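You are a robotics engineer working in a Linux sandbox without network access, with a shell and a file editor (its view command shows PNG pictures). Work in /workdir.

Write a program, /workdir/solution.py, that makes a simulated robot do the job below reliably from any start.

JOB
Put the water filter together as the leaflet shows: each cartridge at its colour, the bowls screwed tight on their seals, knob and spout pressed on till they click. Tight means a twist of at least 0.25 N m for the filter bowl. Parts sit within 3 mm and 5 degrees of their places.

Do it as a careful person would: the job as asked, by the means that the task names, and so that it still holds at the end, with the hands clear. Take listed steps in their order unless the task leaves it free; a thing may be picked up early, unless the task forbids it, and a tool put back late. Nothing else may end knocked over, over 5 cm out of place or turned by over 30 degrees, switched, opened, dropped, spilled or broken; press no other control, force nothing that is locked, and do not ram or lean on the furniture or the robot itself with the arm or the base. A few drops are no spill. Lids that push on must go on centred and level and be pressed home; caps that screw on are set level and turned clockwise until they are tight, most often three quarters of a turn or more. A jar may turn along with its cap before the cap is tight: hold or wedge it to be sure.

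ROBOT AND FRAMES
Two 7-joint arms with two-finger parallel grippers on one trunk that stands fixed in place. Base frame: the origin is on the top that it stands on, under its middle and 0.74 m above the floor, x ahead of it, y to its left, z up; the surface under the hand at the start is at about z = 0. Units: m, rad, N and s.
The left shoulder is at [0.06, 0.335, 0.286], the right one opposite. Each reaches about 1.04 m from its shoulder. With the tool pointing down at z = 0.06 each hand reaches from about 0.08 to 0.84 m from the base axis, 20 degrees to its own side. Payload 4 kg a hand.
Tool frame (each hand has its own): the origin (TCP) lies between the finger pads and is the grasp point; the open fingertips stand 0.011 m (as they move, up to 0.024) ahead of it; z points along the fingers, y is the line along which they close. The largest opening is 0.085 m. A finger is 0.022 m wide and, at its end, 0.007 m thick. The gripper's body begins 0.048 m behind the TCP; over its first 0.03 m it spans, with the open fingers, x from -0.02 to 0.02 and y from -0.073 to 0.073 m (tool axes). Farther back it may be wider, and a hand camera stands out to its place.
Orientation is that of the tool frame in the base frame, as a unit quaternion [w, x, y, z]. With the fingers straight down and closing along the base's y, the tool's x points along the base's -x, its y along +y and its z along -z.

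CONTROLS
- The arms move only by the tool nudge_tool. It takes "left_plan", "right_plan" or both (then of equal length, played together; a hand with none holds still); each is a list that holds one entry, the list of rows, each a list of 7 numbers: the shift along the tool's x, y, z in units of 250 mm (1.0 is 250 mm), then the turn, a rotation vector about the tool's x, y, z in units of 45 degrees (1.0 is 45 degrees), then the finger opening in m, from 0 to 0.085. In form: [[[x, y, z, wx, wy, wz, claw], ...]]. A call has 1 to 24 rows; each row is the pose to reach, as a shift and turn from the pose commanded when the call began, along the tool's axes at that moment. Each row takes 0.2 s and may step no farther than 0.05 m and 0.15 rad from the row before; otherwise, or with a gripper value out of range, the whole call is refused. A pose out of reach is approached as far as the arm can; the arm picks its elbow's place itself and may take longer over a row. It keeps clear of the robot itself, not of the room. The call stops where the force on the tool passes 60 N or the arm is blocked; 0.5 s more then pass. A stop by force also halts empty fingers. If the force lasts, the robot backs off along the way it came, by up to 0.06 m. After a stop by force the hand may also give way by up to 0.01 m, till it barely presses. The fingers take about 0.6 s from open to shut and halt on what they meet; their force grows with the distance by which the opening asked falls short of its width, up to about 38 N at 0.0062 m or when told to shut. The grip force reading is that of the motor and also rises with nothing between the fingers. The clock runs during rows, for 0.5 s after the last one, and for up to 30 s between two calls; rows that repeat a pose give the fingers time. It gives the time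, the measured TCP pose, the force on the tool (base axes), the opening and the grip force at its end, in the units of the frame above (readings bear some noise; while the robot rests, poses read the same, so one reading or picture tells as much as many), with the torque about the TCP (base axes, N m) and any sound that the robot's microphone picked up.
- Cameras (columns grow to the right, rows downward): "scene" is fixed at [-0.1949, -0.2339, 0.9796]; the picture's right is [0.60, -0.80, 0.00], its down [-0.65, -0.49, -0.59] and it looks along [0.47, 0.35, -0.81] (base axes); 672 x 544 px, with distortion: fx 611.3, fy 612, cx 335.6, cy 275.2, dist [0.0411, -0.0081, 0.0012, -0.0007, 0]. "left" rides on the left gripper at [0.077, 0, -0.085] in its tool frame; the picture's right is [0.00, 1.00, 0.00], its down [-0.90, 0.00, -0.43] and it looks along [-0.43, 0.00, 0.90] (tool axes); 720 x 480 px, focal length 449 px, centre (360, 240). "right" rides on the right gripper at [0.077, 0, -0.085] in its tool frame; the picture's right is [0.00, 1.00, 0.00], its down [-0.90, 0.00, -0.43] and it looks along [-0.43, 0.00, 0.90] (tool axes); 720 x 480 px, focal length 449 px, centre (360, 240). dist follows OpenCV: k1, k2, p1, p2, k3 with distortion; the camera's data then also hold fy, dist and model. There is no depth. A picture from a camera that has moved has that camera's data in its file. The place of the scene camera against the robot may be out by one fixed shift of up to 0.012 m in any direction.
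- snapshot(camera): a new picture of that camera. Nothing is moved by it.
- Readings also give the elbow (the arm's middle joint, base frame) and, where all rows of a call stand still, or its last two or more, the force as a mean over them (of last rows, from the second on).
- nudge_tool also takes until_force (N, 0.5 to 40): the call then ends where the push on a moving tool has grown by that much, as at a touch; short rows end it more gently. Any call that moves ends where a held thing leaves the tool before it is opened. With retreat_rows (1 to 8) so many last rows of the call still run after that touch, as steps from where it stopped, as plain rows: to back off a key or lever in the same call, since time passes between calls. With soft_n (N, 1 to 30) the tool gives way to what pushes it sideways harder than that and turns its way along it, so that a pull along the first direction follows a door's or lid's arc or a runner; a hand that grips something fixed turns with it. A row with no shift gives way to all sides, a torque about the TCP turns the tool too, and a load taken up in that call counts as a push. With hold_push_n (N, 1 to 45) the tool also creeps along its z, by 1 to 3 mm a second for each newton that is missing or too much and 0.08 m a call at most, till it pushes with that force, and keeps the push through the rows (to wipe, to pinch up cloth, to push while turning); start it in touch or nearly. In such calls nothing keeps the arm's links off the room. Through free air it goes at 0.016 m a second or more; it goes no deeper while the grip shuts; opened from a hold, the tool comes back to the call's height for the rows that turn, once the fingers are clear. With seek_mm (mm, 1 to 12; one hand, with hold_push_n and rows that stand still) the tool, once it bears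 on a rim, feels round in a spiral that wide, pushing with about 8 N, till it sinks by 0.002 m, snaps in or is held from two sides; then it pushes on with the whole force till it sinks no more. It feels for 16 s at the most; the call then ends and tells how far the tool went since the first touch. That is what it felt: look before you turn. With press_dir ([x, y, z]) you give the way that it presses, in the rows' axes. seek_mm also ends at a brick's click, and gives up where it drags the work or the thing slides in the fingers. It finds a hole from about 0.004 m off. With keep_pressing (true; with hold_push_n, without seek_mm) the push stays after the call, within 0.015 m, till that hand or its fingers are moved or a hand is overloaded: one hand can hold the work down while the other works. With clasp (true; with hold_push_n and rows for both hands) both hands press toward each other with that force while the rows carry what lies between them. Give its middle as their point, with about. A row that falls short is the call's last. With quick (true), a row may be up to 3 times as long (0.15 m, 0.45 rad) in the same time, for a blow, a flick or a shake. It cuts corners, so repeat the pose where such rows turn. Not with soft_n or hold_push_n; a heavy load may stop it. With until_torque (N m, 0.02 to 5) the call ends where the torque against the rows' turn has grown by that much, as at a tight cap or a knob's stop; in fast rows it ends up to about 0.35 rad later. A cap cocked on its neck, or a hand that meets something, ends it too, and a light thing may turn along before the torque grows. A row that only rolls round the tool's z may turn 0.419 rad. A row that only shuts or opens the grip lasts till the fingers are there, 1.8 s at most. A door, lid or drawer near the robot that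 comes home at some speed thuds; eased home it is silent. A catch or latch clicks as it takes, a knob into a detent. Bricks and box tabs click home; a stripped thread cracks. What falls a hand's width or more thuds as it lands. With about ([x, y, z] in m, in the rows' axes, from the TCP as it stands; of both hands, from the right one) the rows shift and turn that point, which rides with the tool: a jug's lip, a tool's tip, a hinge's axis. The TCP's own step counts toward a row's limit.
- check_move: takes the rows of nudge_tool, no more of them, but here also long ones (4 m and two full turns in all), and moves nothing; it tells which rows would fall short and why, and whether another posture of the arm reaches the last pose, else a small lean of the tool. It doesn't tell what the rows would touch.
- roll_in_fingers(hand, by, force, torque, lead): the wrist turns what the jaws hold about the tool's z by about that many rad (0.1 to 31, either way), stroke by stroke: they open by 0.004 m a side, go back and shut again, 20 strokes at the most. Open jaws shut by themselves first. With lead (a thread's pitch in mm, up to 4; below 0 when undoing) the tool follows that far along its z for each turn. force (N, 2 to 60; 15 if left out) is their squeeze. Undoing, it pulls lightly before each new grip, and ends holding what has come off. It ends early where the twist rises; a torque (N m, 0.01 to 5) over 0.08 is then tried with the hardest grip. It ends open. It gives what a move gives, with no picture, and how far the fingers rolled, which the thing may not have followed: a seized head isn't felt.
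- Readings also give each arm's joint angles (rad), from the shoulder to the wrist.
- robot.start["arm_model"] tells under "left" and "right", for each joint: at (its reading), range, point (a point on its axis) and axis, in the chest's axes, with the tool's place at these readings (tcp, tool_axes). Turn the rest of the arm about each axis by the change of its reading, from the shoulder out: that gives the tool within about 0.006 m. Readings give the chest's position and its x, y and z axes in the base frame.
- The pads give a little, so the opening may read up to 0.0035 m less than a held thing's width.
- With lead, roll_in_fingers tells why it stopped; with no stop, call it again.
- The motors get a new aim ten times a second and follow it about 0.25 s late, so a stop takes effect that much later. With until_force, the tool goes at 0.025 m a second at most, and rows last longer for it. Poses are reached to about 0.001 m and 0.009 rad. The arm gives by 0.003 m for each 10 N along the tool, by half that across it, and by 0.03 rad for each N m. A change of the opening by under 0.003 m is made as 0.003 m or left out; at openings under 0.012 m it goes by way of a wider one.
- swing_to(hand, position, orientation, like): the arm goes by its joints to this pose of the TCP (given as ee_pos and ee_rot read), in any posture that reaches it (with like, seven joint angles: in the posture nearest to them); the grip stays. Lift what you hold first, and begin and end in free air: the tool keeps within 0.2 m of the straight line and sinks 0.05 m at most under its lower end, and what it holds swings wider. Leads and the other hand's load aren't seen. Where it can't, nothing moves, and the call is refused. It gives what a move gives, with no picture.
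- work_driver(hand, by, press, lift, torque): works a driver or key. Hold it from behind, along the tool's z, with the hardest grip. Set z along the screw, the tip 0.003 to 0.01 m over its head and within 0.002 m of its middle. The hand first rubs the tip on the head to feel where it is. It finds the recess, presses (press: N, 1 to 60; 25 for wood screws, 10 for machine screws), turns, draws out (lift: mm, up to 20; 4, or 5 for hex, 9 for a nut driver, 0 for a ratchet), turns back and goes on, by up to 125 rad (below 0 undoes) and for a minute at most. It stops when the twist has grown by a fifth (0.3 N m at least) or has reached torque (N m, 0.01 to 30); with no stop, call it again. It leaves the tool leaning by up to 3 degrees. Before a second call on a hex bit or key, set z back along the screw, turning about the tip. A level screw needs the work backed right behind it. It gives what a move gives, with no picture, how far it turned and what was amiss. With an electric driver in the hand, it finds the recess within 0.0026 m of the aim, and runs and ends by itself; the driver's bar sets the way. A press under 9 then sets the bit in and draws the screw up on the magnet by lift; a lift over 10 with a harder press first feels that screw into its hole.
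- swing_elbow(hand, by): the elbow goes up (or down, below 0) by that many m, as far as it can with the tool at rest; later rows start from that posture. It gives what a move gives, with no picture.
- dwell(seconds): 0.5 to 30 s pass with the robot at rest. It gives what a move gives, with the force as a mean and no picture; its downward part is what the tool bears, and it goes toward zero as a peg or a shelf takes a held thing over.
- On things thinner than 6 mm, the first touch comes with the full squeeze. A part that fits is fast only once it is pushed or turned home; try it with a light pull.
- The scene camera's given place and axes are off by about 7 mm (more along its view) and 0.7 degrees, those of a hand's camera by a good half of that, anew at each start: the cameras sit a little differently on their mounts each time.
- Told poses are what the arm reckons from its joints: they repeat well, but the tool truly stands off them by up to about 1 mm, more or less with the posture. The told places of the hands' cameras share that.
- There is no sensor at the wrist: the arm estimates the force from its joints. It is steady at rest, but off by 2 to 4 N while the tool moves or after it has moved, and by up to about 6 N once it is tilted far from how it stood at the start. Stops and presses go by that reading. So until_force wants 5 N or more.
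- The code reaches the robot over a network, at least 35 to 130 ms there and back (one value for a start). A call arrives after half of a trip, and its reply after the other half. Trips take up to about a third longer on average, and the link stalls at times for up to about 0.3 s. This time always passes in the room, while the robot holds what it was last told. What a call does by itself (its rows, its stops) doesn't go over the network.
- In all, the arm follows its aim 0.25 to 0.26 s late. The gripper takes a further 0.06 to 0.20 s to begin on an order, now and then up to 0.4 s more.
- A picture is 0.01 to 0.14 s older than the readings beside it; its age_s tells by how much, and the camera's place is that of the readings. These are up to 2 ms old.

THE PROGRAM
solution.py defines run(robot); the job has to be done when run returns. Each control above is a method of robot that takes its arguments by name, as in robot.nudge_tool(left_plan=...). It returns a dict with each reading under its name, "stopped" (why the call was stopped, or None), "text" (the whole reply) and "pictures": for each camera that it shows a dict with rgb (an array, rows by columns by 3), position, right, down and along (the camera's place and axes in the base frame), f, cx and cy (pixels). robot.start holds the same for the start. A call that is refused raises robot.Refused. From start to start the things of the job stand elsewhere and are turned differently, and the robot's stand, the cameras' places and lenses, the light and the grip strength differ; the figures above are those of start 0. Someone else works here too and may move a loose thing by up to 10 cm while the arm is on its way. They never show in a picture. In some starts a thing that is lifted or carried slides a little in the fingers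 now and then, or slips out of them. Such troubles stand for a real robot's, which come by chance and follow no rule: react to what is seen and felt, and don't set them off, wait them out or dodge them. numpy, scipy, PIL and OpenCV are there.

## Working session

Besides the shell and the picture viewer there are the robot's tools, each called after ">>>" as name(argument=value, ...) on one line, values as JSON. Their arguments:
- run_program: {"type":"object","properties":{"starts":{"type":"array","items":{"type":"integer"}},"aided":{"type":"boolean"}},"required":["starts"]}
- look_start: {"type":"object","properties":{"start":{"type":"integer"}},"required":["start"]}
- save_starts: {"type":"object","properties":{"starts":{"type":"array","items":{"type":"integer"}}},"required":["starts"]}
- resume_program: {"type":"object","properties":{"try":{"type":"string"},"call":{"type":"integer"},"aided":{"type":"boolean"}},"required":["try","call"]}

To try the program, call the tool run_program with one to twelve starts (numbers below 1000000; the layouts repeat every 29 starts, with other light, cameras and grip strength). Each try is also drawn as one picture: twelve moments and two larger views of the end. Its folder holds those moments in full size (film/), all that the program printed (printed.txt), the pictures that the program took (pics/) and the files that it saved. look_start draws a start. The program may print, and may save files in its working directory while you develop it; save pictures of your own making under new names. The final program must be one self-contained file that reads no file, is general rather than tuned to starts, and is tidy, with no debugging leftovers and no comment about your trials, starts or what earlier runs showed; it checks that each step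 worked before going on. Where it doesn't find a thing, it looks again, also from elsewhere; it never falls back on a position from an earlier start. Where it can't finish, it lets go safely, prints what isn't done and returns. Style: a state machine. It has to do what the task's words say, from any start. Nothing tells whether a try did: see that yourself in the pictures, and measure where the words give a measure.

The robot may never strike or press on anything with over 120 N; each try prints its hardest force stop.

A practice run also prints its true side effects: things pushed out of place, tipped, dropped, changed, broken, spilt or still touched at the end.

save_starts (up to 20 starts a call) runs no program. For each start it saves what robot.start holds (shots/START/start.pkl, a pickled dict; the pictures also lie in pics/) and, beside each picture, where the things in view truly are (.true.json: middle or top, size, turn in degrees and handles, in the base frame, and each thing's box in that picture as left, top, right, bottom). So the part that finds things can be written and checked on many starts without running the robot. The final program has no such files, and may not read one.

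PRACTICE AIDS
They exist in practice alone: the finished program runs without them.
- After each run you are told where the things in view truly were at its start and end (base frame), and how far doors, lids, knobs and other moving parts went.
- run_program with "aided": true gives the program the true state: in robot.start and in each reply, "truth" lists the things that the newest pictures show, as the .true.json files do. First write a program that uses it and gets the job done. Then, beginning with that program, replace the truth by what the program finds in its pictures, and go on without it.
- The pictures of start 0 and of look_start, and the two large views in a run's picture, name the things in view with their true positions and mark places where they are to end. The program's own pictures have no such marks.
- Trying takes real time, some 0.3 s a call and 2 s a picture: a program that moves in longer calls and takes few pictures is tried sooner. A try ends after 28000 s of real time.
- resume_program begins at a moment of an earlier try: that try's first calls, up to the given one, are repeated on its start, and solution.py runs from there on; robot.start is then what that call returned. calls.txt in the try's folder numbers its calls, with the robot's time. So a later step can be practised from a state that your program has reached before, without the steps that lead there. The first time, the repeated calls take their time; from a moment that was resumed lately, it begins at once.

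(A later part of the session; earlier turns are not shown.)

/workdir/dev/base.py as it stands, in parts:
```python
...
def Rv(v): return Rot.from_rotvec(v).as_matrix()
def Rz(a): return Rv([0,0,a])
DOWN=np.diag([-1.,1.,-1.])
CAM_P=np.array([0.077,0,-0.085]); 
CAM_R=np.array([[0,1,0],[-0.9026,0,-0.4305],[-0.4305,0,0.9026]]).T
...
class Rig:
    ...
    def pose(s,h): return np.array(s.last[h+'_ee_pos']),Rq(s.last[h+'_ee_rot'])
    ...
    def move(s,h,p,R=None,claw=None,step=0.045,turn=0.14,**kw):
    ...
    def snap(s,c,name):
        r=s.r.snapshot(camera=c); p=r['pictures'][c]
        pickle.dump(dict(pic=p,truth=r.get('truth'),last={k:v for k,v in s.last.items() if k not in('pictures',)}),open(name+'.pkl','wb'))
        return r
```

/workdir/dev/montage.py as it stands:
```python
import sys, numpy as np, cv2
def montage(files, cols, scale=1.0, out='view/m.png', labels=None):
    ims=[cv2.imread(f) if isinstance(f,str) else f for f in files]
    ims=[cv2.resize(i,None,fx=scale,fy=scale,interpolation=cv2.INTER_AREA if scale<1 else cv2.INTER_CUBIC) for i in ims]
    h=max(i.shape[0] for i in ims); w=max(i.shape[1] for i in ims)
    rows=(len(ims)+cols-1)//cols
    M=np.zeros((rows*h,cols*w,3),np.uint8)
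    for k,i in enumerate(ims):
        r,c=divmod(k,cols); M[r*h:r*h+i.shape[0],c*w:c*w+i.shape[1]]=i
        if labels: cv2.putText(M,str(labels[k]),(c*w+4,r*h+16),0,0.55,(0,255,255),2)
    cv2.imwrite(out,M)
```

```bash
cd /workdir; ls -R runs/003_start0 | head -80; cut -c1-900 runs/003_start0/printed.txt | head -60; cat runs/003_start0/calls.txt | cut -c1-200
```

```text
runs/003_start0:
bowl0.pkl
bowl1.pkl
bowl2.pkl
calls.txt
film
film.png
head0.pkl
head1.pkl
head2.pkl
leaf0.pkl
leaf1.pkl
pics
printed.txt
solution.py

runs/003_start0/film:
00_0s.png
01_0s.png
02_11s.png
03_11s.png
04_17s.png
05_17s.png
06_23s.png
07_23s.png
08_28s.png
09_28s.png
10_31s.png
11_31s.png

runs/003_start0/pics:
000_left.json
000_left.png
000_right.json
000_right.png
000_scene.json
000_scene.png
004_left.json
004_left.png
007_left.json
007_left.png
010_left.json
010_left.png
013_left.json
013_left.png
015_left.json
015_left.png
020_right.json
020_right.png
023_right.json
023_right.png
025_right.json
025_right.png
[{'name': 'rubber seal', 'centre': [0.244, 0.319, 0.023], 'size': [0.059, 0.058, 0.005], 'yaw': -87.0, 'tilt': 0, 'foot_top_z': [0.02, 0.025]}, {'name': 'white cartridge', 'centre': [0.452, 0.507, 0.052], 'size': [0.036, 0.034, 0.104], 'yaw': -85.0, 'tilt': 0, 'foot_top_z': [0.0, 0.104]}, {'name': 'rubber seal', 'centre': [0.248, 0.24, 0.023], 'size': [0.059, 0.058, 0.005], 'yaw': -87.0, 'tilt': 0, 'foot_top_z': [0.02, 0.025]}, {'name': 'green cartridge', 'centre': [0.326, 0.573, 0.052], 'size': [0.036, 0.034, 0.104], 'yaw': 80.0, 'tilt': 0, 'foot_top_z': [0.0, 0.104]}, {'name': 'rubber seal', 'centre': [0.252, 0.16, 0.023], 'size': [0.059, 0.058, 0.005], 'yaw': -87.0, 'tilt': 0, 'foot_top_z': [0.02, 0.025]}, {'name': 'black cartridge', 'centre': [0.177, 0.42, 0.052], 'size': [0.036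, 0.034, 0.104], 'yaw': -42.0, 'tilt': 0, 'foot_top_z': [0.0, 0.104]}, {'name': 'filter bowl', 'centre': [0
['Refused', 'start']
clock: 0.9
left_ee_pos: [0.3998, 0.3995, 0.3599]
left_ee_rot: [0.002, 0.0, 1.0, 0.001]
left_contact_force: [-0.4, 1.3, -0.9]
left_torque: [-0.22, 0.05, 0.04]
left_grip_width: 0.0851
left_finger_force: 0.0
left_joint angles: [0.192, 0.075, 0.435, 1.616, -0.031, 1.454, -2.896]
left_elbow: [0.0939, 0.3292, 0.705]
right_ee_pos: [0.3752, -0.0295, 0.3363]
right_ee_rot: [0.001, 0.0, 1.0, 0.001]
right_contact_force: [0.0, 0.1, -0.1]
right_torque: [-0.01, 0.0, 0.0]
right_grip_width: 0.0851
right_finger_force: 0.1
right_joint angles: [0.721, 0.3, -0.052, 1.407, 0.016, 1.435, 2.368]
right_elbow: [0.1569, -0.252, 0.6881]
left joints allow a turn about the tool's z of: [5.934, -0.175]
chest position: [-0.0002, 0.0, 0.2859]
chest axes: [[1.0, 0.0, 0.0], [0.0, 1.0, 0.0], [0.0, 0.0, 1.0]] dict_keys(['stopped', 'text', 'clock', 'left_ee_pos', 'left_ee_rot', 'left_contact_force', 'left_torque', 'left_grip_width', 'left_finger_force', 'left_joint angles', 'left_elbow', 'right_ee_pos', 'right_ee_rot', 'right_contact_force', 'right_torque', 'right_grip_width', 'right_finger_force', 'right_joint angles', 'right_elbow', "left joints allow a turn about the tool's z of", 'chest position', 'chest axes', 'truth', 'pictures']) [] 0.6650364398956299
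None (array([0.4676, 0.3549, 0.281 ]), array([[-0.88589933,  0.03979642,  0.4621673 ],
       [ 0.03789221,  0.99919191, -0.01340549],
       [-0.46232732,  0.00563663, -0.88669142]]))
taken dict_keys(['stopped', 'text', 'taken', 'truth', 'pictures']) 0.449906587600708
None (array([0.4653, 0.1763, 0.2769]), array([[-0.90302602,  0.04644422,  0.42706784],
       [ 0.03943015,  0.99890305, -0.02525787],
       [-0.42777245, -0.00596917, -0.90386675]]))
taken dict_keys(['stopped', 'text', 'taken', 'truth', 'pictures']) 0.6122825145721436
None (array([0.4037, 0.2907, 0.1511]), array([[-9.98942564e-01,  9.19509901e-05, -4.59754951e-02],
       [-9.19509901e-05,  9.99992004e-01,  3.99786914e-03],
       [ 4.59754951e-02,  3.99786914e-03, -9.98934568e-01]]))
None (array([0.403 , 0.1107, 0.1525]), array([[-9.98942564e-01,  9.19509901e-05, -4.59754951e-02],
       [-9.19509901e-05,  9.99992004e-01,  3.99786914e-03],
       [ 4.59754951e-02,  3.99786914e-03, -9.98934568e-01]]))
None (array([0.4045, 0.0802, 0.1227]), array([[-0.99519794, -0.00189923,  0.09786446],
       [-0.00209515,  0.999996  , -0.00189923],
       [-0.09786046, -0.00209515, -0.99519794]]))
None (array([ 0.4099, -0.0606,  0.1302]), array([[-9.97102403e-01, -3.99820301e-03, -7.59658572e-02],
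       [-3.99820301e-03,  9.99991996e-01, -1.52083798e-04],
       [ 7.59658572e-02,  1.52083798e-04, -9.97110408e-01]]))
None (array([ 0.4569, -0.2571,  0.1208]), array([[-0.97918331,  0.00657906, -0.20287132],
       [ 0.00535561,  0.99996402,  0.00657906],
       [ 0.2029073 ,  0.00535561, -0.97918331]]))
None (array([ 0.1933, -0.0913,  0.1429]), array([[-0.98813929,  0.00184011, -0.15354921],
       [ 0.00214813,  0.999996  , -0.00184011],
       [ 0.15354521, -0.00214813, -0.98813929]]))
{'stopped': None, 'text': "right hand would fall short: row 3 (row 3: the arm would meet the robot's body; short by 0.517 m and 0.0 rad; another posture of the arm reaches the last pose)", 'right hand would fall short': "row 3 (row 3: the arm would meet the robot's body; short by 0.517 m and 0.0 rad; another posture of the arm reaches the last pose)", 'truth': [{'name': 'rubber seal', 'centre': [0.244, 0.319, 0.023], 'size': [0.059, 0.058, 0.005], 'yaw': -87.0, 'tilt': 0, 'foot_top_z': [0.02, 0.025]}, {'name': 'white cartridge', 'centre': [0.452, 0.507, 0.052], 'size': [0.036, 0.034, 0.104], 'yaw': -85.0, 'tilt': 0, 'foot_top_z': [0.0, 0.104]}, {'name': 'rubber seal', 'centre': [0.248, 0.24, 0.023], 'size': [0.059, 0.058, 0.005], 'yaw': -87.0, 'tilt': 0, 'foot_top_z': [0.02, 0.025]}, {'name': 'green cartridge', 'centre': [0.326, 0.573, 0.052], 'size': [0.036, 0.034, 0.104], 'yaw': 80.0, 
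1 0.9 s nudge_tool
2 3.2 s nudge_tool
3 4.7 s nudge_tool
4 4.7 s snapshot
5 11.2 s nudge_tool
6 11.2 s snapshot
7 13.5 s nudge_tool
8 14.8 s nudge_tool
9 14.8 s snapshot
10 17.1 s nudge_tool
11 17.2 s snapshot
12 18.1 s nudge_tool
13 18.2 s snapshot
14 20.5 s nudge_tool
15 22.8 s nudge_tool
16 25.5 s nudge_tool
17 25.5 s snapshot
18 27.8 s nudge_tool
19 27.9 s snapshot
20 30.5 s nudge_tool
21 30.6 s snapshot
22 30.6 s check_move
```

```bash
cd /workdir; python3 -c "
import sys; sys.path.insert(0,'dev')
from montage import *
d='runs/003_start0/pics/'
a=[cv2.rotate(cv2.imread(d+f),cv2.ROTATE_180) for f in ['004_left.png','007_left.png']]
montage(a,1,2.0,'view/m0.png')
montage([d+f for f in ['010_left.png','013_left.png','015_left.png','020_right.png','023_right.png','025_right.png']],2,1.3,'view/m1.png')
"
```

```text
(no output)
```

View /workdir/view/m0.png

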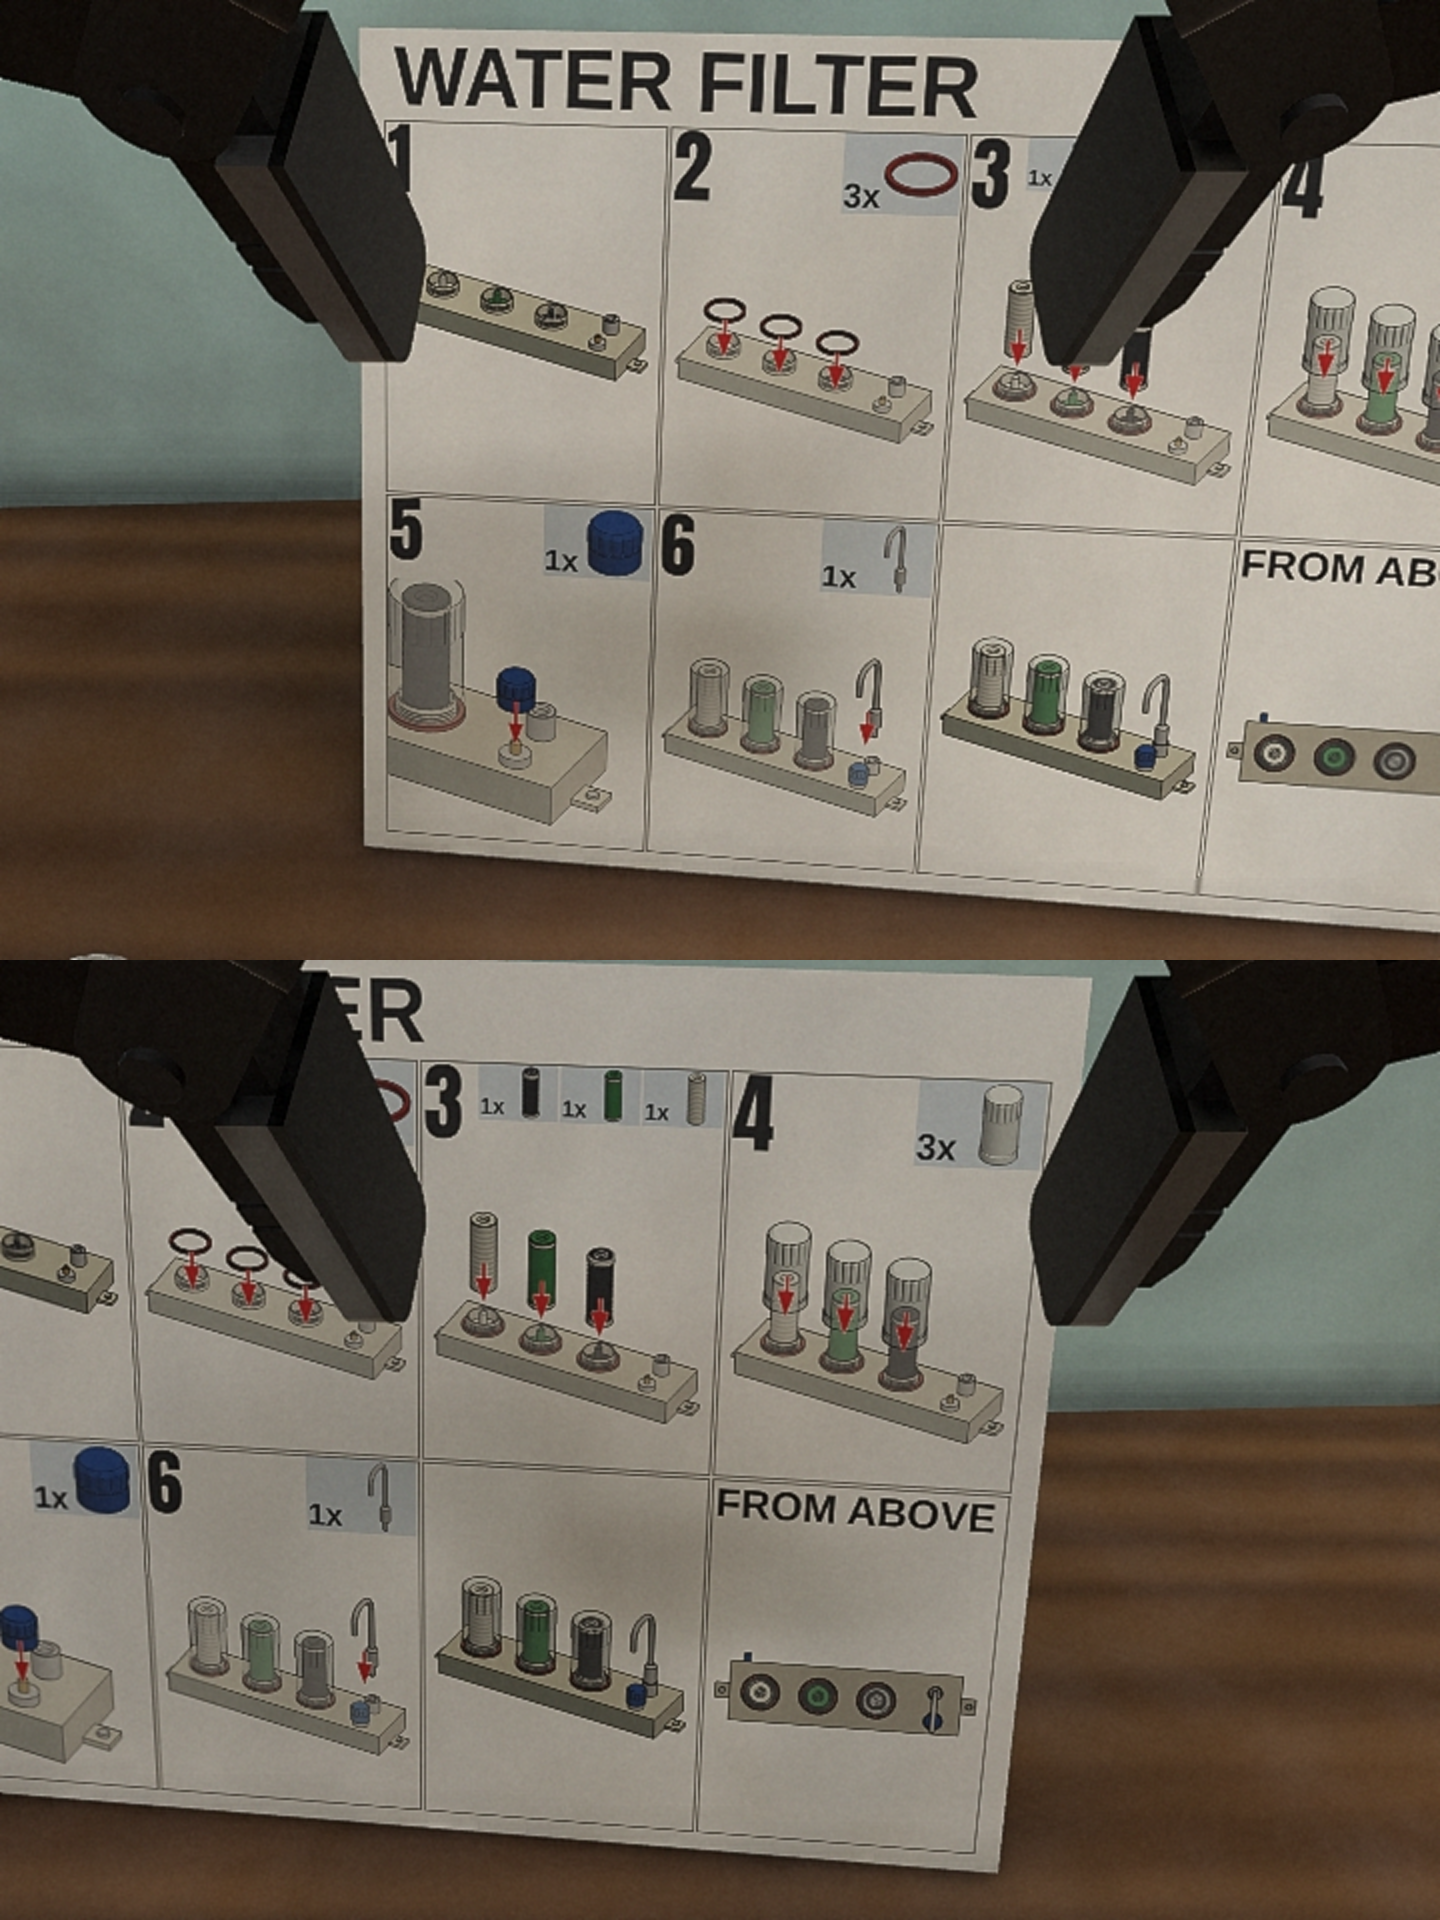

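View /workdir/view/m1.png

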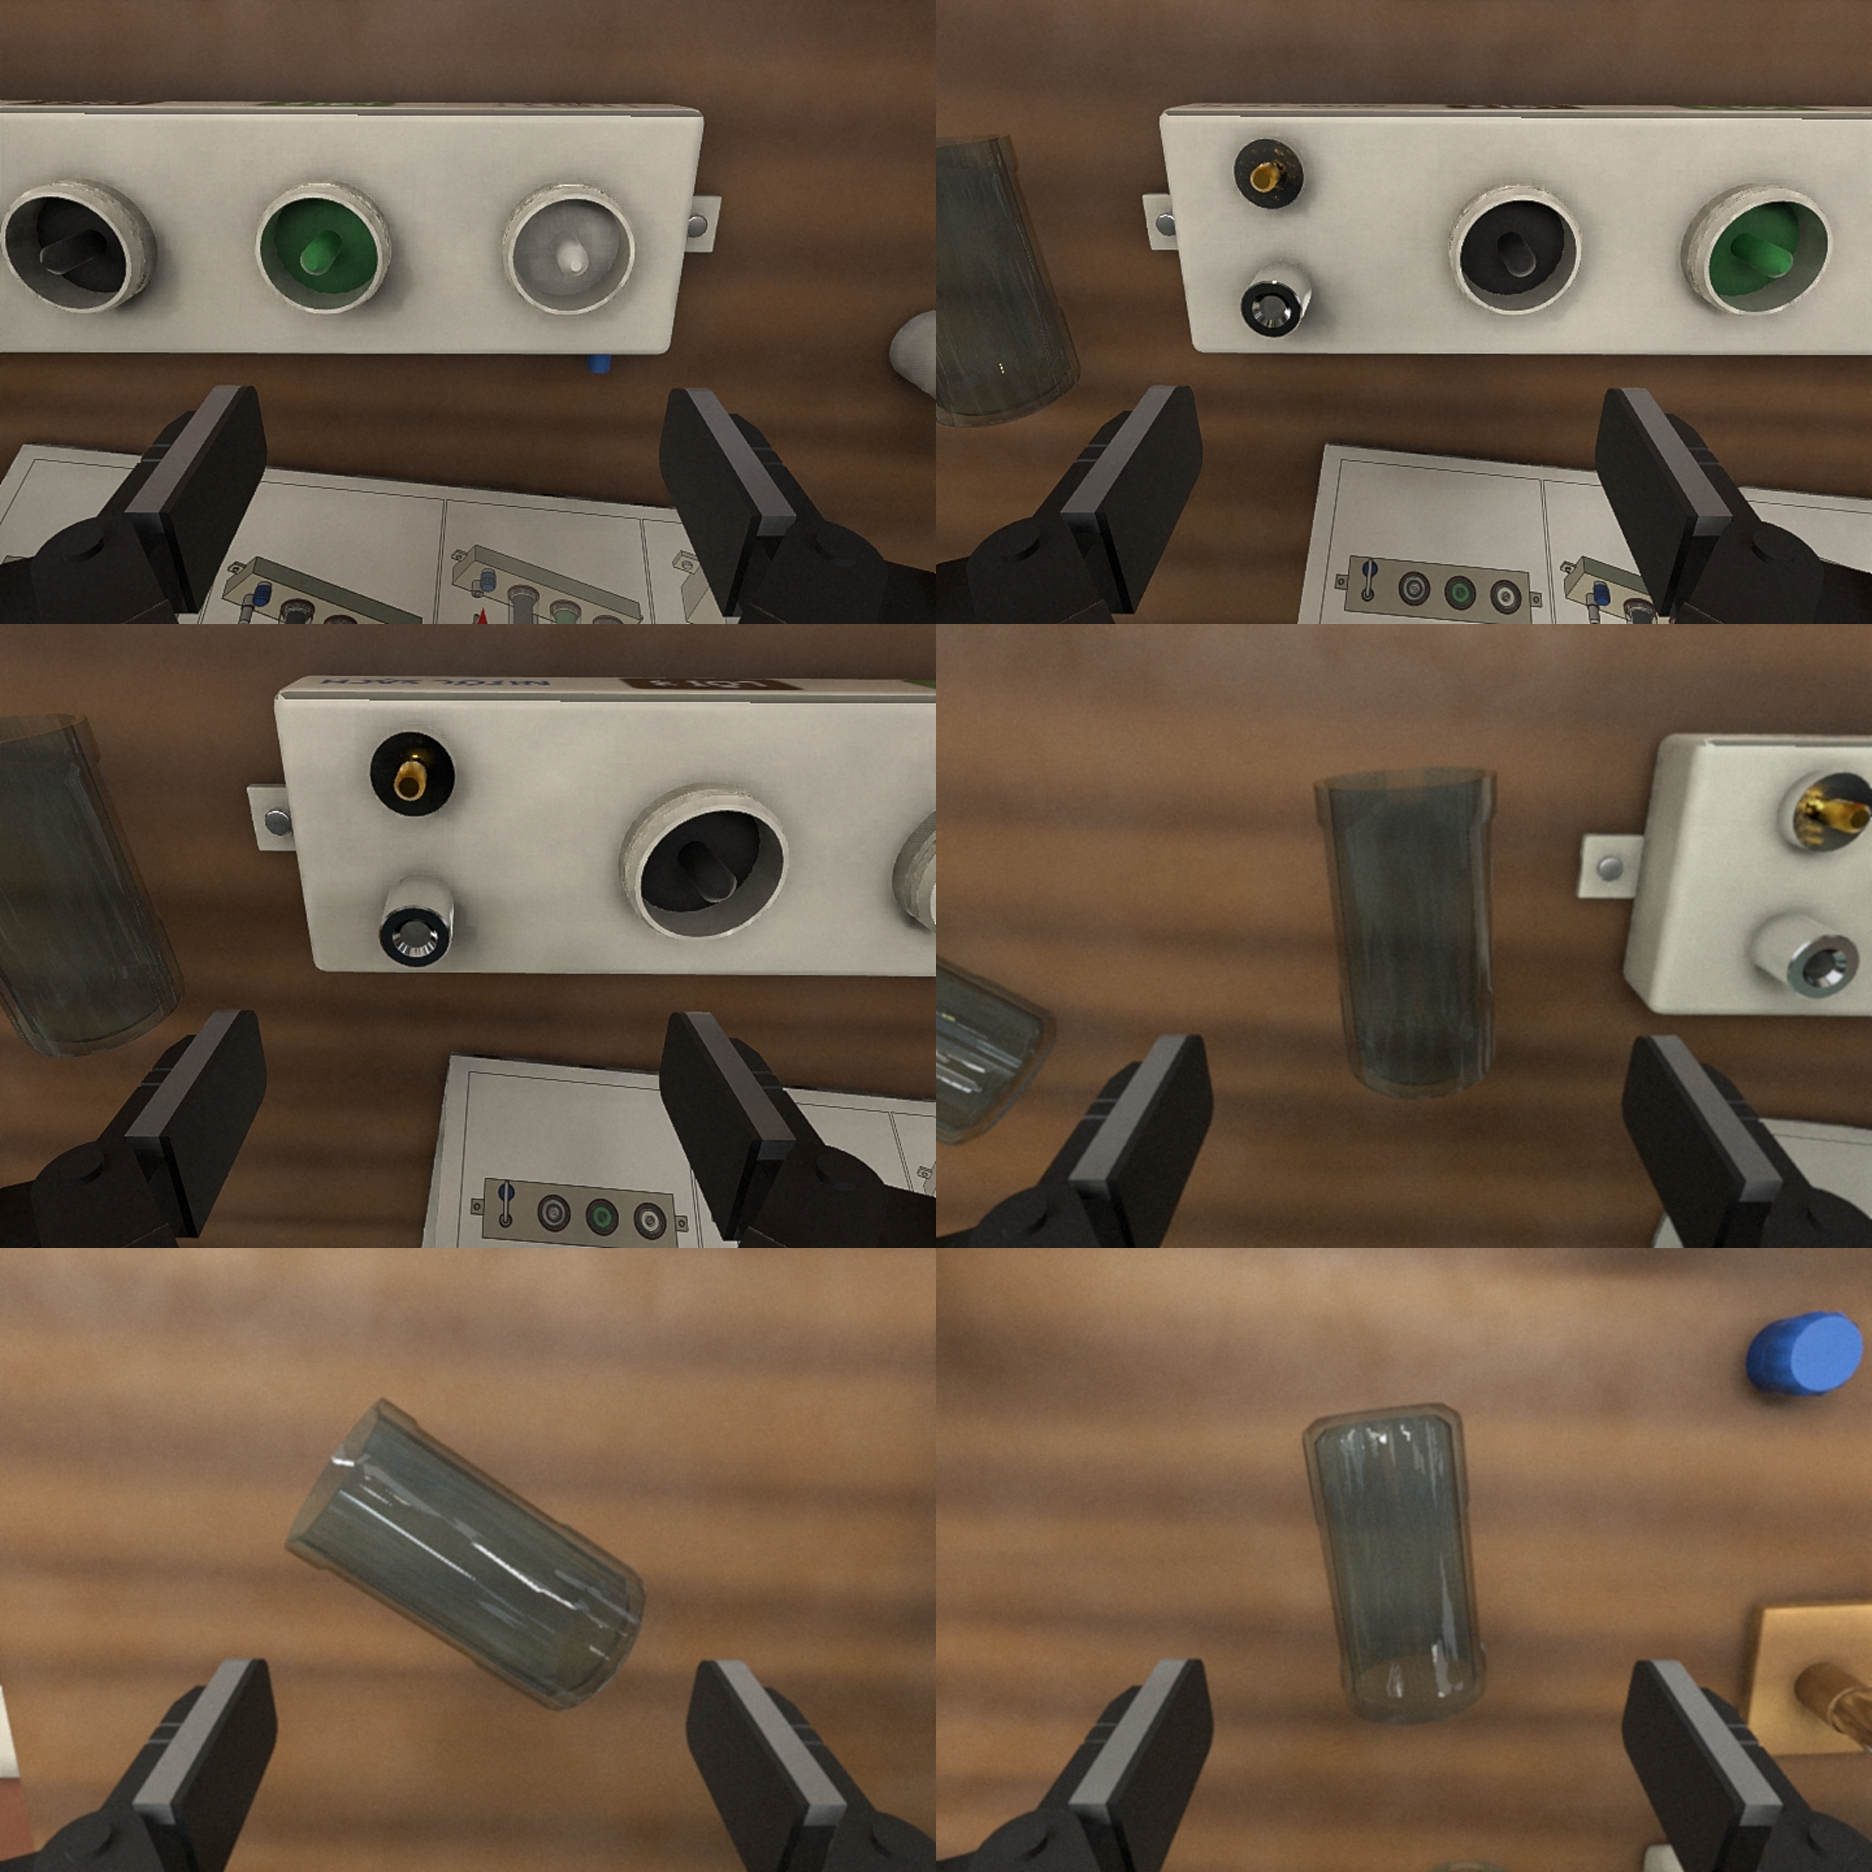

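```bash
cd /workdir; cat >> dev/base.py <<'E'
    def yawto(s,h,p,yaw,cur,tilt=None):
        p0,_=s.pose(h); n=int(np.ceil(abs(yaw-cur)/2.5+1e-9)) or 1
        for k in range(1,n+1):
            r=s.move(h,p0+(np.asarray(p)-p0)*k/n,Rz(cur+(yaw-cur)*k/n)@DOWN)
        return r
E
cat dev/base.py > solution.py; cat >> solution.py <<'E'
def run(robot):
    g=Rig(robot); J=[]
    tk=g.take
    def take(r):
        J.append({k:v for k,v in r.items() if k not in('pictures','truth','text')}); return tk(r)
    g.take=take
    D=np.radians; n=[0]
    def shot(h,tag):
        g.snap(h,'%s_%s%02d'%(tag,h[0],n[0])); n[0]+=1
    def orbit(h,at,yaw,cur,tilt,dist,tag,zup=0.33):
        p,_=g.pose(h)
        R=Rz(yaw)@Rv([0,tilt,0])@DOWN
        eye=np.asarray(at)-dist*(R@CAM_R[:,2]); q=eye-R@CAM_P
        if abs(yaw-cur)>0.01:
            g.move(h,[p[0],p[1],max(p[2],zup)],Rz(cur)@DOWN)
            g.yawto(h,[q[0],q[1],max(q[2],zup)],yaw,cur)
        r=g.move(h,q,R); print(tag,r['stopped'],np.round(g.pose(h)[0]-q,4),q.round(3))
        shot(h,tag); return yaw
    g.move('right',[0.30,-0.35,0.40])
    g.move('left',[0.40,0.35,0.36])
    cur=0
    for yaw,tilt,dist,at in [(0,0,0.30,[0.41,0.25,0.04]),(0,0,0.2,[0.41,0.30,0.04]),(0,0,0.2,[0.41,0.14,0.04]),(0,D(25),0.3,[0.40,0.22,0.04]),(0,D(-25),0.33,[0.41,0.27,0.04]),(0,D(-25),0.33,[0.41,0.13,0.04]),
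            (D(-90),0,0.26,[0.41,0.2,0.04]),(D(-90),D(10),0.22,[0.41,0.30,0.04]),(D(-170),D(10),0.3,[0.39,0.22,0.04]),(D(-270),0,0.26,[0.41,0.2,0.04]),(D(-270),D(-25),0.26,[0.41,0.13,0.04])]:
        cur=orbit('left',at,yaw,cur,tilt,dist,'head')
    for yaw,tilt,dist,at in [(D(-180),D(0),0.2,[0.248,0.24,0.02]),(D(-180),D(-25),0.22,[0.248,0.27,0.02]),(D(-180),D(-20),0.33,[0.257,0.07,0.07]),(D(-90),D(0),0.30,[0.257,0.08,0.07]),(D(-90),D(10),0.2,[0.248,0.28,0.02])]:
        cur=orbit('left',at,yaw,cur,tilt,dist,'board')
    for yaw,tilt,dist,at in [(D(-90),D(-10),0.24,[0.326,0.573,0.08]),(D(-90),D(-10),0.24,[0.452,0.507,0.08])]:
        cur=orbit('left',at,yaw,cur,tilt,dist,'cart')
    p,_=g.pose('left'); g.move('left',[p[0],p[1],0.4],Rz(cur)@DOWN)
    cur=0
    for yaw,tilt,dist,at in [(D(-150),D(-25),0.26,[0.257,0.06,0.07]),(D(-180),D(-20),0.2,[0.12,0.05,0.02])]:
        cur=orbit('right',at,yaw,cur,tilt,dist,'spout')
    pickle.dump(J,open('J.pkl','wb'))
E
```

```text
(no output)
```

>>> run_program(starts=[0])

```text
start 0: the program ran to its end; ended at 69 s after 58 calls; force stops 0; side effects: none; picture: runs/004_start0/film.png
truly, at the start (base frame, m): rubber seal middle [0.244, 0.319, 0.023], turned -87.0 degrees; white cartridge middle [0.452, 0.507, 0.052], turned -85.0 degrees; rubber seal middle [0.248, 0.24, 0.023], turned -87.0 degrees; green cartridge middle [0.326, 0.573, 0.052], turned 80.0 degrees; rubber seal middle [0.252, 0.16, 0.023], turned -87.0 degrees; black cartridge middle [0.177, 0.42, 0.052], turned -42.0 degrees; filter bowl middle [0.193, -0.097, 0.028], turned -83.0 degrees; filter bowl middle [0.413, -0.061, 0.028], turned 94.0 degrees; filter bowl middle [0.447, -0.258, 0.028], turned 146.0 degrees; spout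 middle [0.257, 0.055, 0.086], turned 3.0 degrees; tap knob middle [0.12, 0.05, 0.013], turned 103.0 degrees; leaflet middle [0.627, 0.27, 0.133], turned -97.0 degrees; parts board middle [0.249, 0.208, 0.016], turned -87.0 degrees
truly, at the end (base frame, m): rubber seal middle [0.244, 0.319, 0.023], turned -87.0 degrees; white cartridge middle [0.452, 0.507, 0.052], turned -85.0 degrees; rubber seal middle [0.248, 0.24, 0.023], turned -87.0 degrees; green cartridge middle [0.326, 0.573, 0.052], turned 80.0 degrees; rubber seal middle [0.252, 0.16, 0.023], turned -87.0 degrees; black cartridge middle [0.177, 0.42, 0.052], turned -42.0 degrees; filter bowl middle [0.193, -0.097, 0.028], turned -83.0 degrees; filter bowl middle [0.413, -0.061, 0.028], turned 94.0 degrees; spout middle [0.257, 0.055, 0.086], turned 3.0 degrees; tap knob middle [0.12, 0.05, 0.013], turned 103.0 degrees; parts board middle [0.249, 0.208, 0.016], turned -87.0 degrees
head None [ 0.0015 -0.0007  0.0015] [0.358 0.25  0.226]
head None [-0.0007  0.0005 -0.0006] [0.401 0.3   0.136]
head None [ 0.0006  0.0008 -0.0007] [0.401 0.14  0.136]
head None [ 0.0001  0.     -0.    ] [0.431 0.22  0.23 ]
head None [ 0.0165 -0.005   0.0033] [0.261 0.27  0.205]
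head None [-0.0005 -0.0002 -0.0007] [0.261 0.13  0.205]
head None [-0.0003  0.0001 -0.0009] [0.41  0.235 0.19 ]
head None [ 0.0007 -0.0006  0.0005] [0.41  0.298 0.155]
head None [-0.0008  0.0002  0.0003] [0.409 0.223 0.232]
head None [ 0.0006 -0.0002  0.0004] [0.41  0.165 0.19 ]
head None [-0.0013 -0.0009  0.0002] [0.41  0.035 0.161]
board None [0.0002 0.0007 0.0001] [0.257 0.24  0.116]
board None [-0.0006  0.0005  0.0003] [0.312 0.27  0.115]
board None [-0.0008 -0.0009 -0.0008] [0.391 0.07  0.248]
board None [-0.0007  0.0001 -0.0004] [0.257 0.132 0.256]
board None [ 0.0002  0.     -0.0006] [0.248 0.272 0.116]
cart None [ 0.0011 -0.0014  0.0019] [0.326 0.622 0.205]
cart None [ 0.0009 -0.0009  0.0003] [0.452 0.556 0.205]
spout None [ 0.0002 -0.0008 -0.0002] [0.339 0.107 0.191]
spout None [-0.0002 -0.0001  0.0001] [0.161 0.05  0.107]
```

```bash
cd /workdir; cat >> dev/montage.py <<'E'
import pickle,glob
def pk(f): return cv2.cvtColor(pickle.load(open(f,'rb'))['pic']['rgb'],cv2.COLOR_RGB2BGR)
E
python3 -c "
import sys; sys.path.insert(0,'dev')
from montage import *
d='runs/004_start0/'
fs=sorted(glob.glob(d+'head*.pkl')); montage([pk(f) for f in fs],4,0.62,'view/m0.png',[f[-7:-4] for f in fs])
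fs=sorted(glob.glob(d+'[bcs]*.pkl')); montage([pk(f) for f in fs],3,0.9,'view/m1.png',[f[-7:-4] for f in fs])
for r in pickle.load(open(d+'J.pkl','rb')): print(r['left_ee_pos'],r['left_joint angles'],r['left_elbow'],r['left_contact_force'],r['left_torque'])
"
```

```text
[0.4484, 0.4382, 0.3436] [0.093, 0.225, 0.475, 1.503, -0.105, 1.438, -2.756] [0.1572, 0.327, 0.6952] [-0.2, -0.3, 0.0] [0.04, -0.01, 0.0]
[0.3994, 0.3493, 0.3598] [0.29, 0.059, 0.377, 1.632, -0.021, 1.454, -3.053] [0.088, 0.3282, 0.706] [-1.9, 2.4, -0.6] [-0.35, -0.25, 0.0]
[0.3594, 0.2493, 0.2273] [1.461, 0.318, 1.513, 2.058, -0.36, 1.093, -2.922] [0.086, 0.1951, 0.684] [-2.6, 1.8, -0.8] [-0.27, -0.27, -0.02]
[0.4002, 0.3005, 0.1349] [0.902, 0.531, 1.145, 2.126, -0.634, 0.89, -2.522] [0.2019, 0.1649, 0.646] [-0.2, 3.0, -0.3] [-0.42, 0.04, -0.06]
[0.4015, 0.1408, 0.1348] [1.292, 0.668, 1.194, 1.983, -0.744, 1.016, -2.883] [0.1419, 0.078, 0.6131] [-0.6, 2.3, 1.1] [-0.33, -0.06, 0.0]
[0.4314, 0.22, 0.2304] [0.794, 0.757, 1.08, 1.449, -0.534, 1.751, -2.817] [0.272, 0.1269, 0.588] [-0.4, 1.7, 1.5] [-0.18, -0.2, 0.11]
[0.2776, 0.265, 0.2087] [2.293, 0.588, 2.527, 2.531, -0.576, 0.836, -2.543] [-0.0842, 0.1409, 0.6341] [-1.1, 0.2, -2.3] [0.08, -0.17, 0.04]
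[0.2606, 0.1298, 0.2047] [2.377, 0.948, 2.169, 2.396, -0.812, 1.021, -2.951] [-0.1779, 0.0799, 0.5271] [-3.2, 2.7, -1.0] [-0.31, -0.4, -0.15]
[0.2604, 0.1305, 0.3304] [2.119, 0.602, 2.129, 1.871, -0.51, 1.614, -3.061] [-0.054, 0.115, 0.6291] [-1.6, 0.6, 0.1] [-0.07, -0.29, -0.01]
[0.4103, 0.2354, 0.3301] [1.279, 0.243, 1.285, 1.67, -0.236, 1.407, -1.531] [0.1, 0.23, 0.693] [-0.6, 2.2, 1.1] [-0.29, -0.13, -0.01]
[0.4097, 0.235, 0.1888] [1.096, 0.431, 1.136, 1.981, -0.461, 1.019, -1.314] [0.1512, 0.173, 0.6659] [-0.4, 2.2, -0.2] [-0.25, -0.02, -0.04]
[0.4107, 0.2971, 0.1554] [1.049, 0.527, 1.147, 2.051, -0.398, 0.887, -1.276] [0.176, 0.147, 0.6471] [-1.2, 0.7, -0.8] [-0.04, -0.15, 0.02]
[0.4097, 0.2964, 0.3306] [1.216, 0.197, 1.351, 1.709, -0.192, 1.381, -1.412] [0.1001, 0.2508, 0.6969] [0.5, 2.6, -0.3] [-0.48, 0.13, -0.13]
[0.4092, 0.2232, 0.3299] [1.1, 0.183, 0.981, 1.656, -0.159, 1.391, -0.271] [0.1051, 0.2608, 0.699] [-1.4, 0.8, -1.8] [-0.12, -0.17, -0.07]
[0.408, 0.2235, 0.2323] [1.223, 0.162, 0.983, 2.026, -0.079, 0.873, -0.387] [0.0932, 0.2638, 0.7] [-2.0, 1.4, 2.7] [-0.09, -0.32, -0.08]
[0.4077, 0.2236, 0.3298] [1.114, 0.162, 0.97, 1.672, -0.134, 1.37, -0.298] [0.0999, 0.2678, 0.7] [-0.2, 0.4, -0.3] [-0.02, 0.01, -0.04]
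[0.41, 0.1649, 0.3295] [0.976, 0.211, 0.677, 1.588, -0.134, 1.396, 1.288] [0.1171, 0.2581, 0.6959] [-2.1, 1.5, -1.0] [-0.3, -0.22, -0.02]
[0.4106, 0.1649, 0.1901] [0.92, 0.356, 0.641, 1.899, -0.26, 0.965, 1.408] [0.1559, 0.215, 0.6791] [1.4, 0.6, -1.3] [0.0, 0.17, -0.07]
[0.4087, 0.0342, 0.1611] [1.243, 0.794, 0.661, 1.391, -0.115, 1.368, 0.932] [0.164, 0.0459, 0.578] [-3.3, 0.2, -0.8] [0.0, -0.25, -0.12]
[0.4101, 0.0357, 0.3308] [1.114, 0.386, 0.644, 1.363, -0.236, 1.468, 1.096] [0.1372, 0.1883, 0.6739] [-0.1, -0.1, 0.6] [0.09, -0.05, -0.07]
[0.2565, 0.2401, 0.3295] [1.255, -0.312, 0.586, 1.993, 0.169, 1.408, -0.726] [0.0271, 0.4519, 0.6872] [-1.5, 2.3, -0.1] [-0.18, -0.28, 0.02]
[0.2573, 0.2407, 0.1156] [1.04, 0.18, 0.714, 2.499, -0.23, 0.524, -0.131] [0.106, 0.265, 0.6989] [-0.6, 2.7, 0.2] [-0.32, -0.18, -0.07]
[0.3114, 0.2705, 0.1157] [0.565, 0.557, 0.581, 2.033, -0.328, 1.107, 0.232] [0.2541, 0.215, 0.6411] [0.2, 1.8, 1.0] [-0.31, -0.13, 0.15]
[0.3901, 0.0691, 0.247] [0.862, 0.565, 0.538, 1.407, -0.387, 1.585, -0.288] [0.213, 0.161, 0.6389] [-1.4, -0.1, 0.4] [-0.06, -0.32, -0.09]
[0.3901, 0.0694, 0.3302] [1.096, 0.276, 0.585, 1.497, -0.155, 1.405, -0.503] [0.12, 0.228, 0.6898] [0.0, 0.8, 0.1] [-0.07, 0.04, 0.0]
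[0.2574, 0.1324, 0.3304] [1.44, -0.099, 0.595, 1.864, 0.059, 1.363, -2.435] [0.0611, 0.369, 0.7051] [-0.7, 2.7, 0.4] [-0.27, -0.23, -0.13]
[0.2563, 0.1322, 0.2554] [1.395, -0.023, 0.602, 2.056, 0.017, 1.107, -2.372] [0.0652, 0.3371, 0.7069] [-2.0, 2.3, 0.8] [-0.28, -0.27, -0.04]
[0.2482, 0.2724, 0.115] [1.169, 0.204, 0.764, 2.51, 0.023, 0.55, -1.998] [0.1023, 0.2501, 0.6971] [-1.6, 1.7, 0.4] [-0.22, -0.27, 0.01]
[0.3271, 0.6204, 0.207] [-0.44, 0.45, 0.674, 1.724, -0.372, 1.237, -0.326] [0.2261, 0.416, 0.6631] [0.1, 0.4, -1.5] [-0.01, -0.05, 0.01]
[0.4529, 0.5549, 0.2054] [-0.23, 0.545, 0.609, 1.566, -0.443, 1.276, -0.623] [0.2741, 0.3868, 0.644] [0.8, -0.1, -0.7] [-0.03, 0.14, -0.06]
[0.4519, 0.5568, 0.401] [-0.117, 0.368, 0.672, 1.164, -0.234, 1.682, -0.838] [0.213, 0.3549, 0.677] [-1.3, 2.1, -0.8] [-0.25, -0.26, -0.03]
[0.4519, 0.5565, 0.4] [-0.117, 0.368, 0.672, 1.166, -0.234, 1.681, -0.838] [0.2139, 0.355, 0.6771] [-1.1, 2.2, -0.3] [-0.29, -0.24, -0.03]
[0.4519, 0.5565, 0.4001] [-0.117, 0.368, 0.672, 1.166, -0.234, 1.681, -0.838] [0.213, 0.355, 0.677] [-1.2, 2.2, -0.4] [-0.29, -0.24, -0.03]
[0.4519, 0.5564, 0.4001] [-0.117, 0.368, 0.672, 1.166, -0.234, 1.681, -0.838] [0.213, 0.355, 0.677] [-1.0, 2.4, -0.5] [-0.31, -0.22, -0.03]
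[0.4519, 0.5565, 0.4001] [-0.117, 0.368, 0.672, 1.166, -0.234, 1.681, -0.838] [0.213, 0.355, 0.677] [-1.0, 2.2, -0.4] [-0.27, -0.21, -0.03]
[0.452, 0.5564, 0.3999] [-0.117, 0.37, 0.672, 1.164, -0.234, 1.682, -0.838] [0.214, 0.3548, 0.6771] [-0.7, 2.2, -0.6] [-0.28, -0.17, -0.04]
[0.452, 0.5564, 0.3999] [-0.117, 0.37, 0.672, 1.164, -0.236, 1.682, -0.838] [0.214, 0.3548, 0.6771] [-0.7, 2.3, -0.5] [-0.29, -0.17, -0.04]
[0.4519, 0.5564, 0.4002] [-0.117, 0.368, 0.672, 1.166, -0.234, 1.681, -0.838] [0.213, 0.355, 0.677] [-0.8, 2.3, -0.6] [-0.29, -0.18, -0.05]
```

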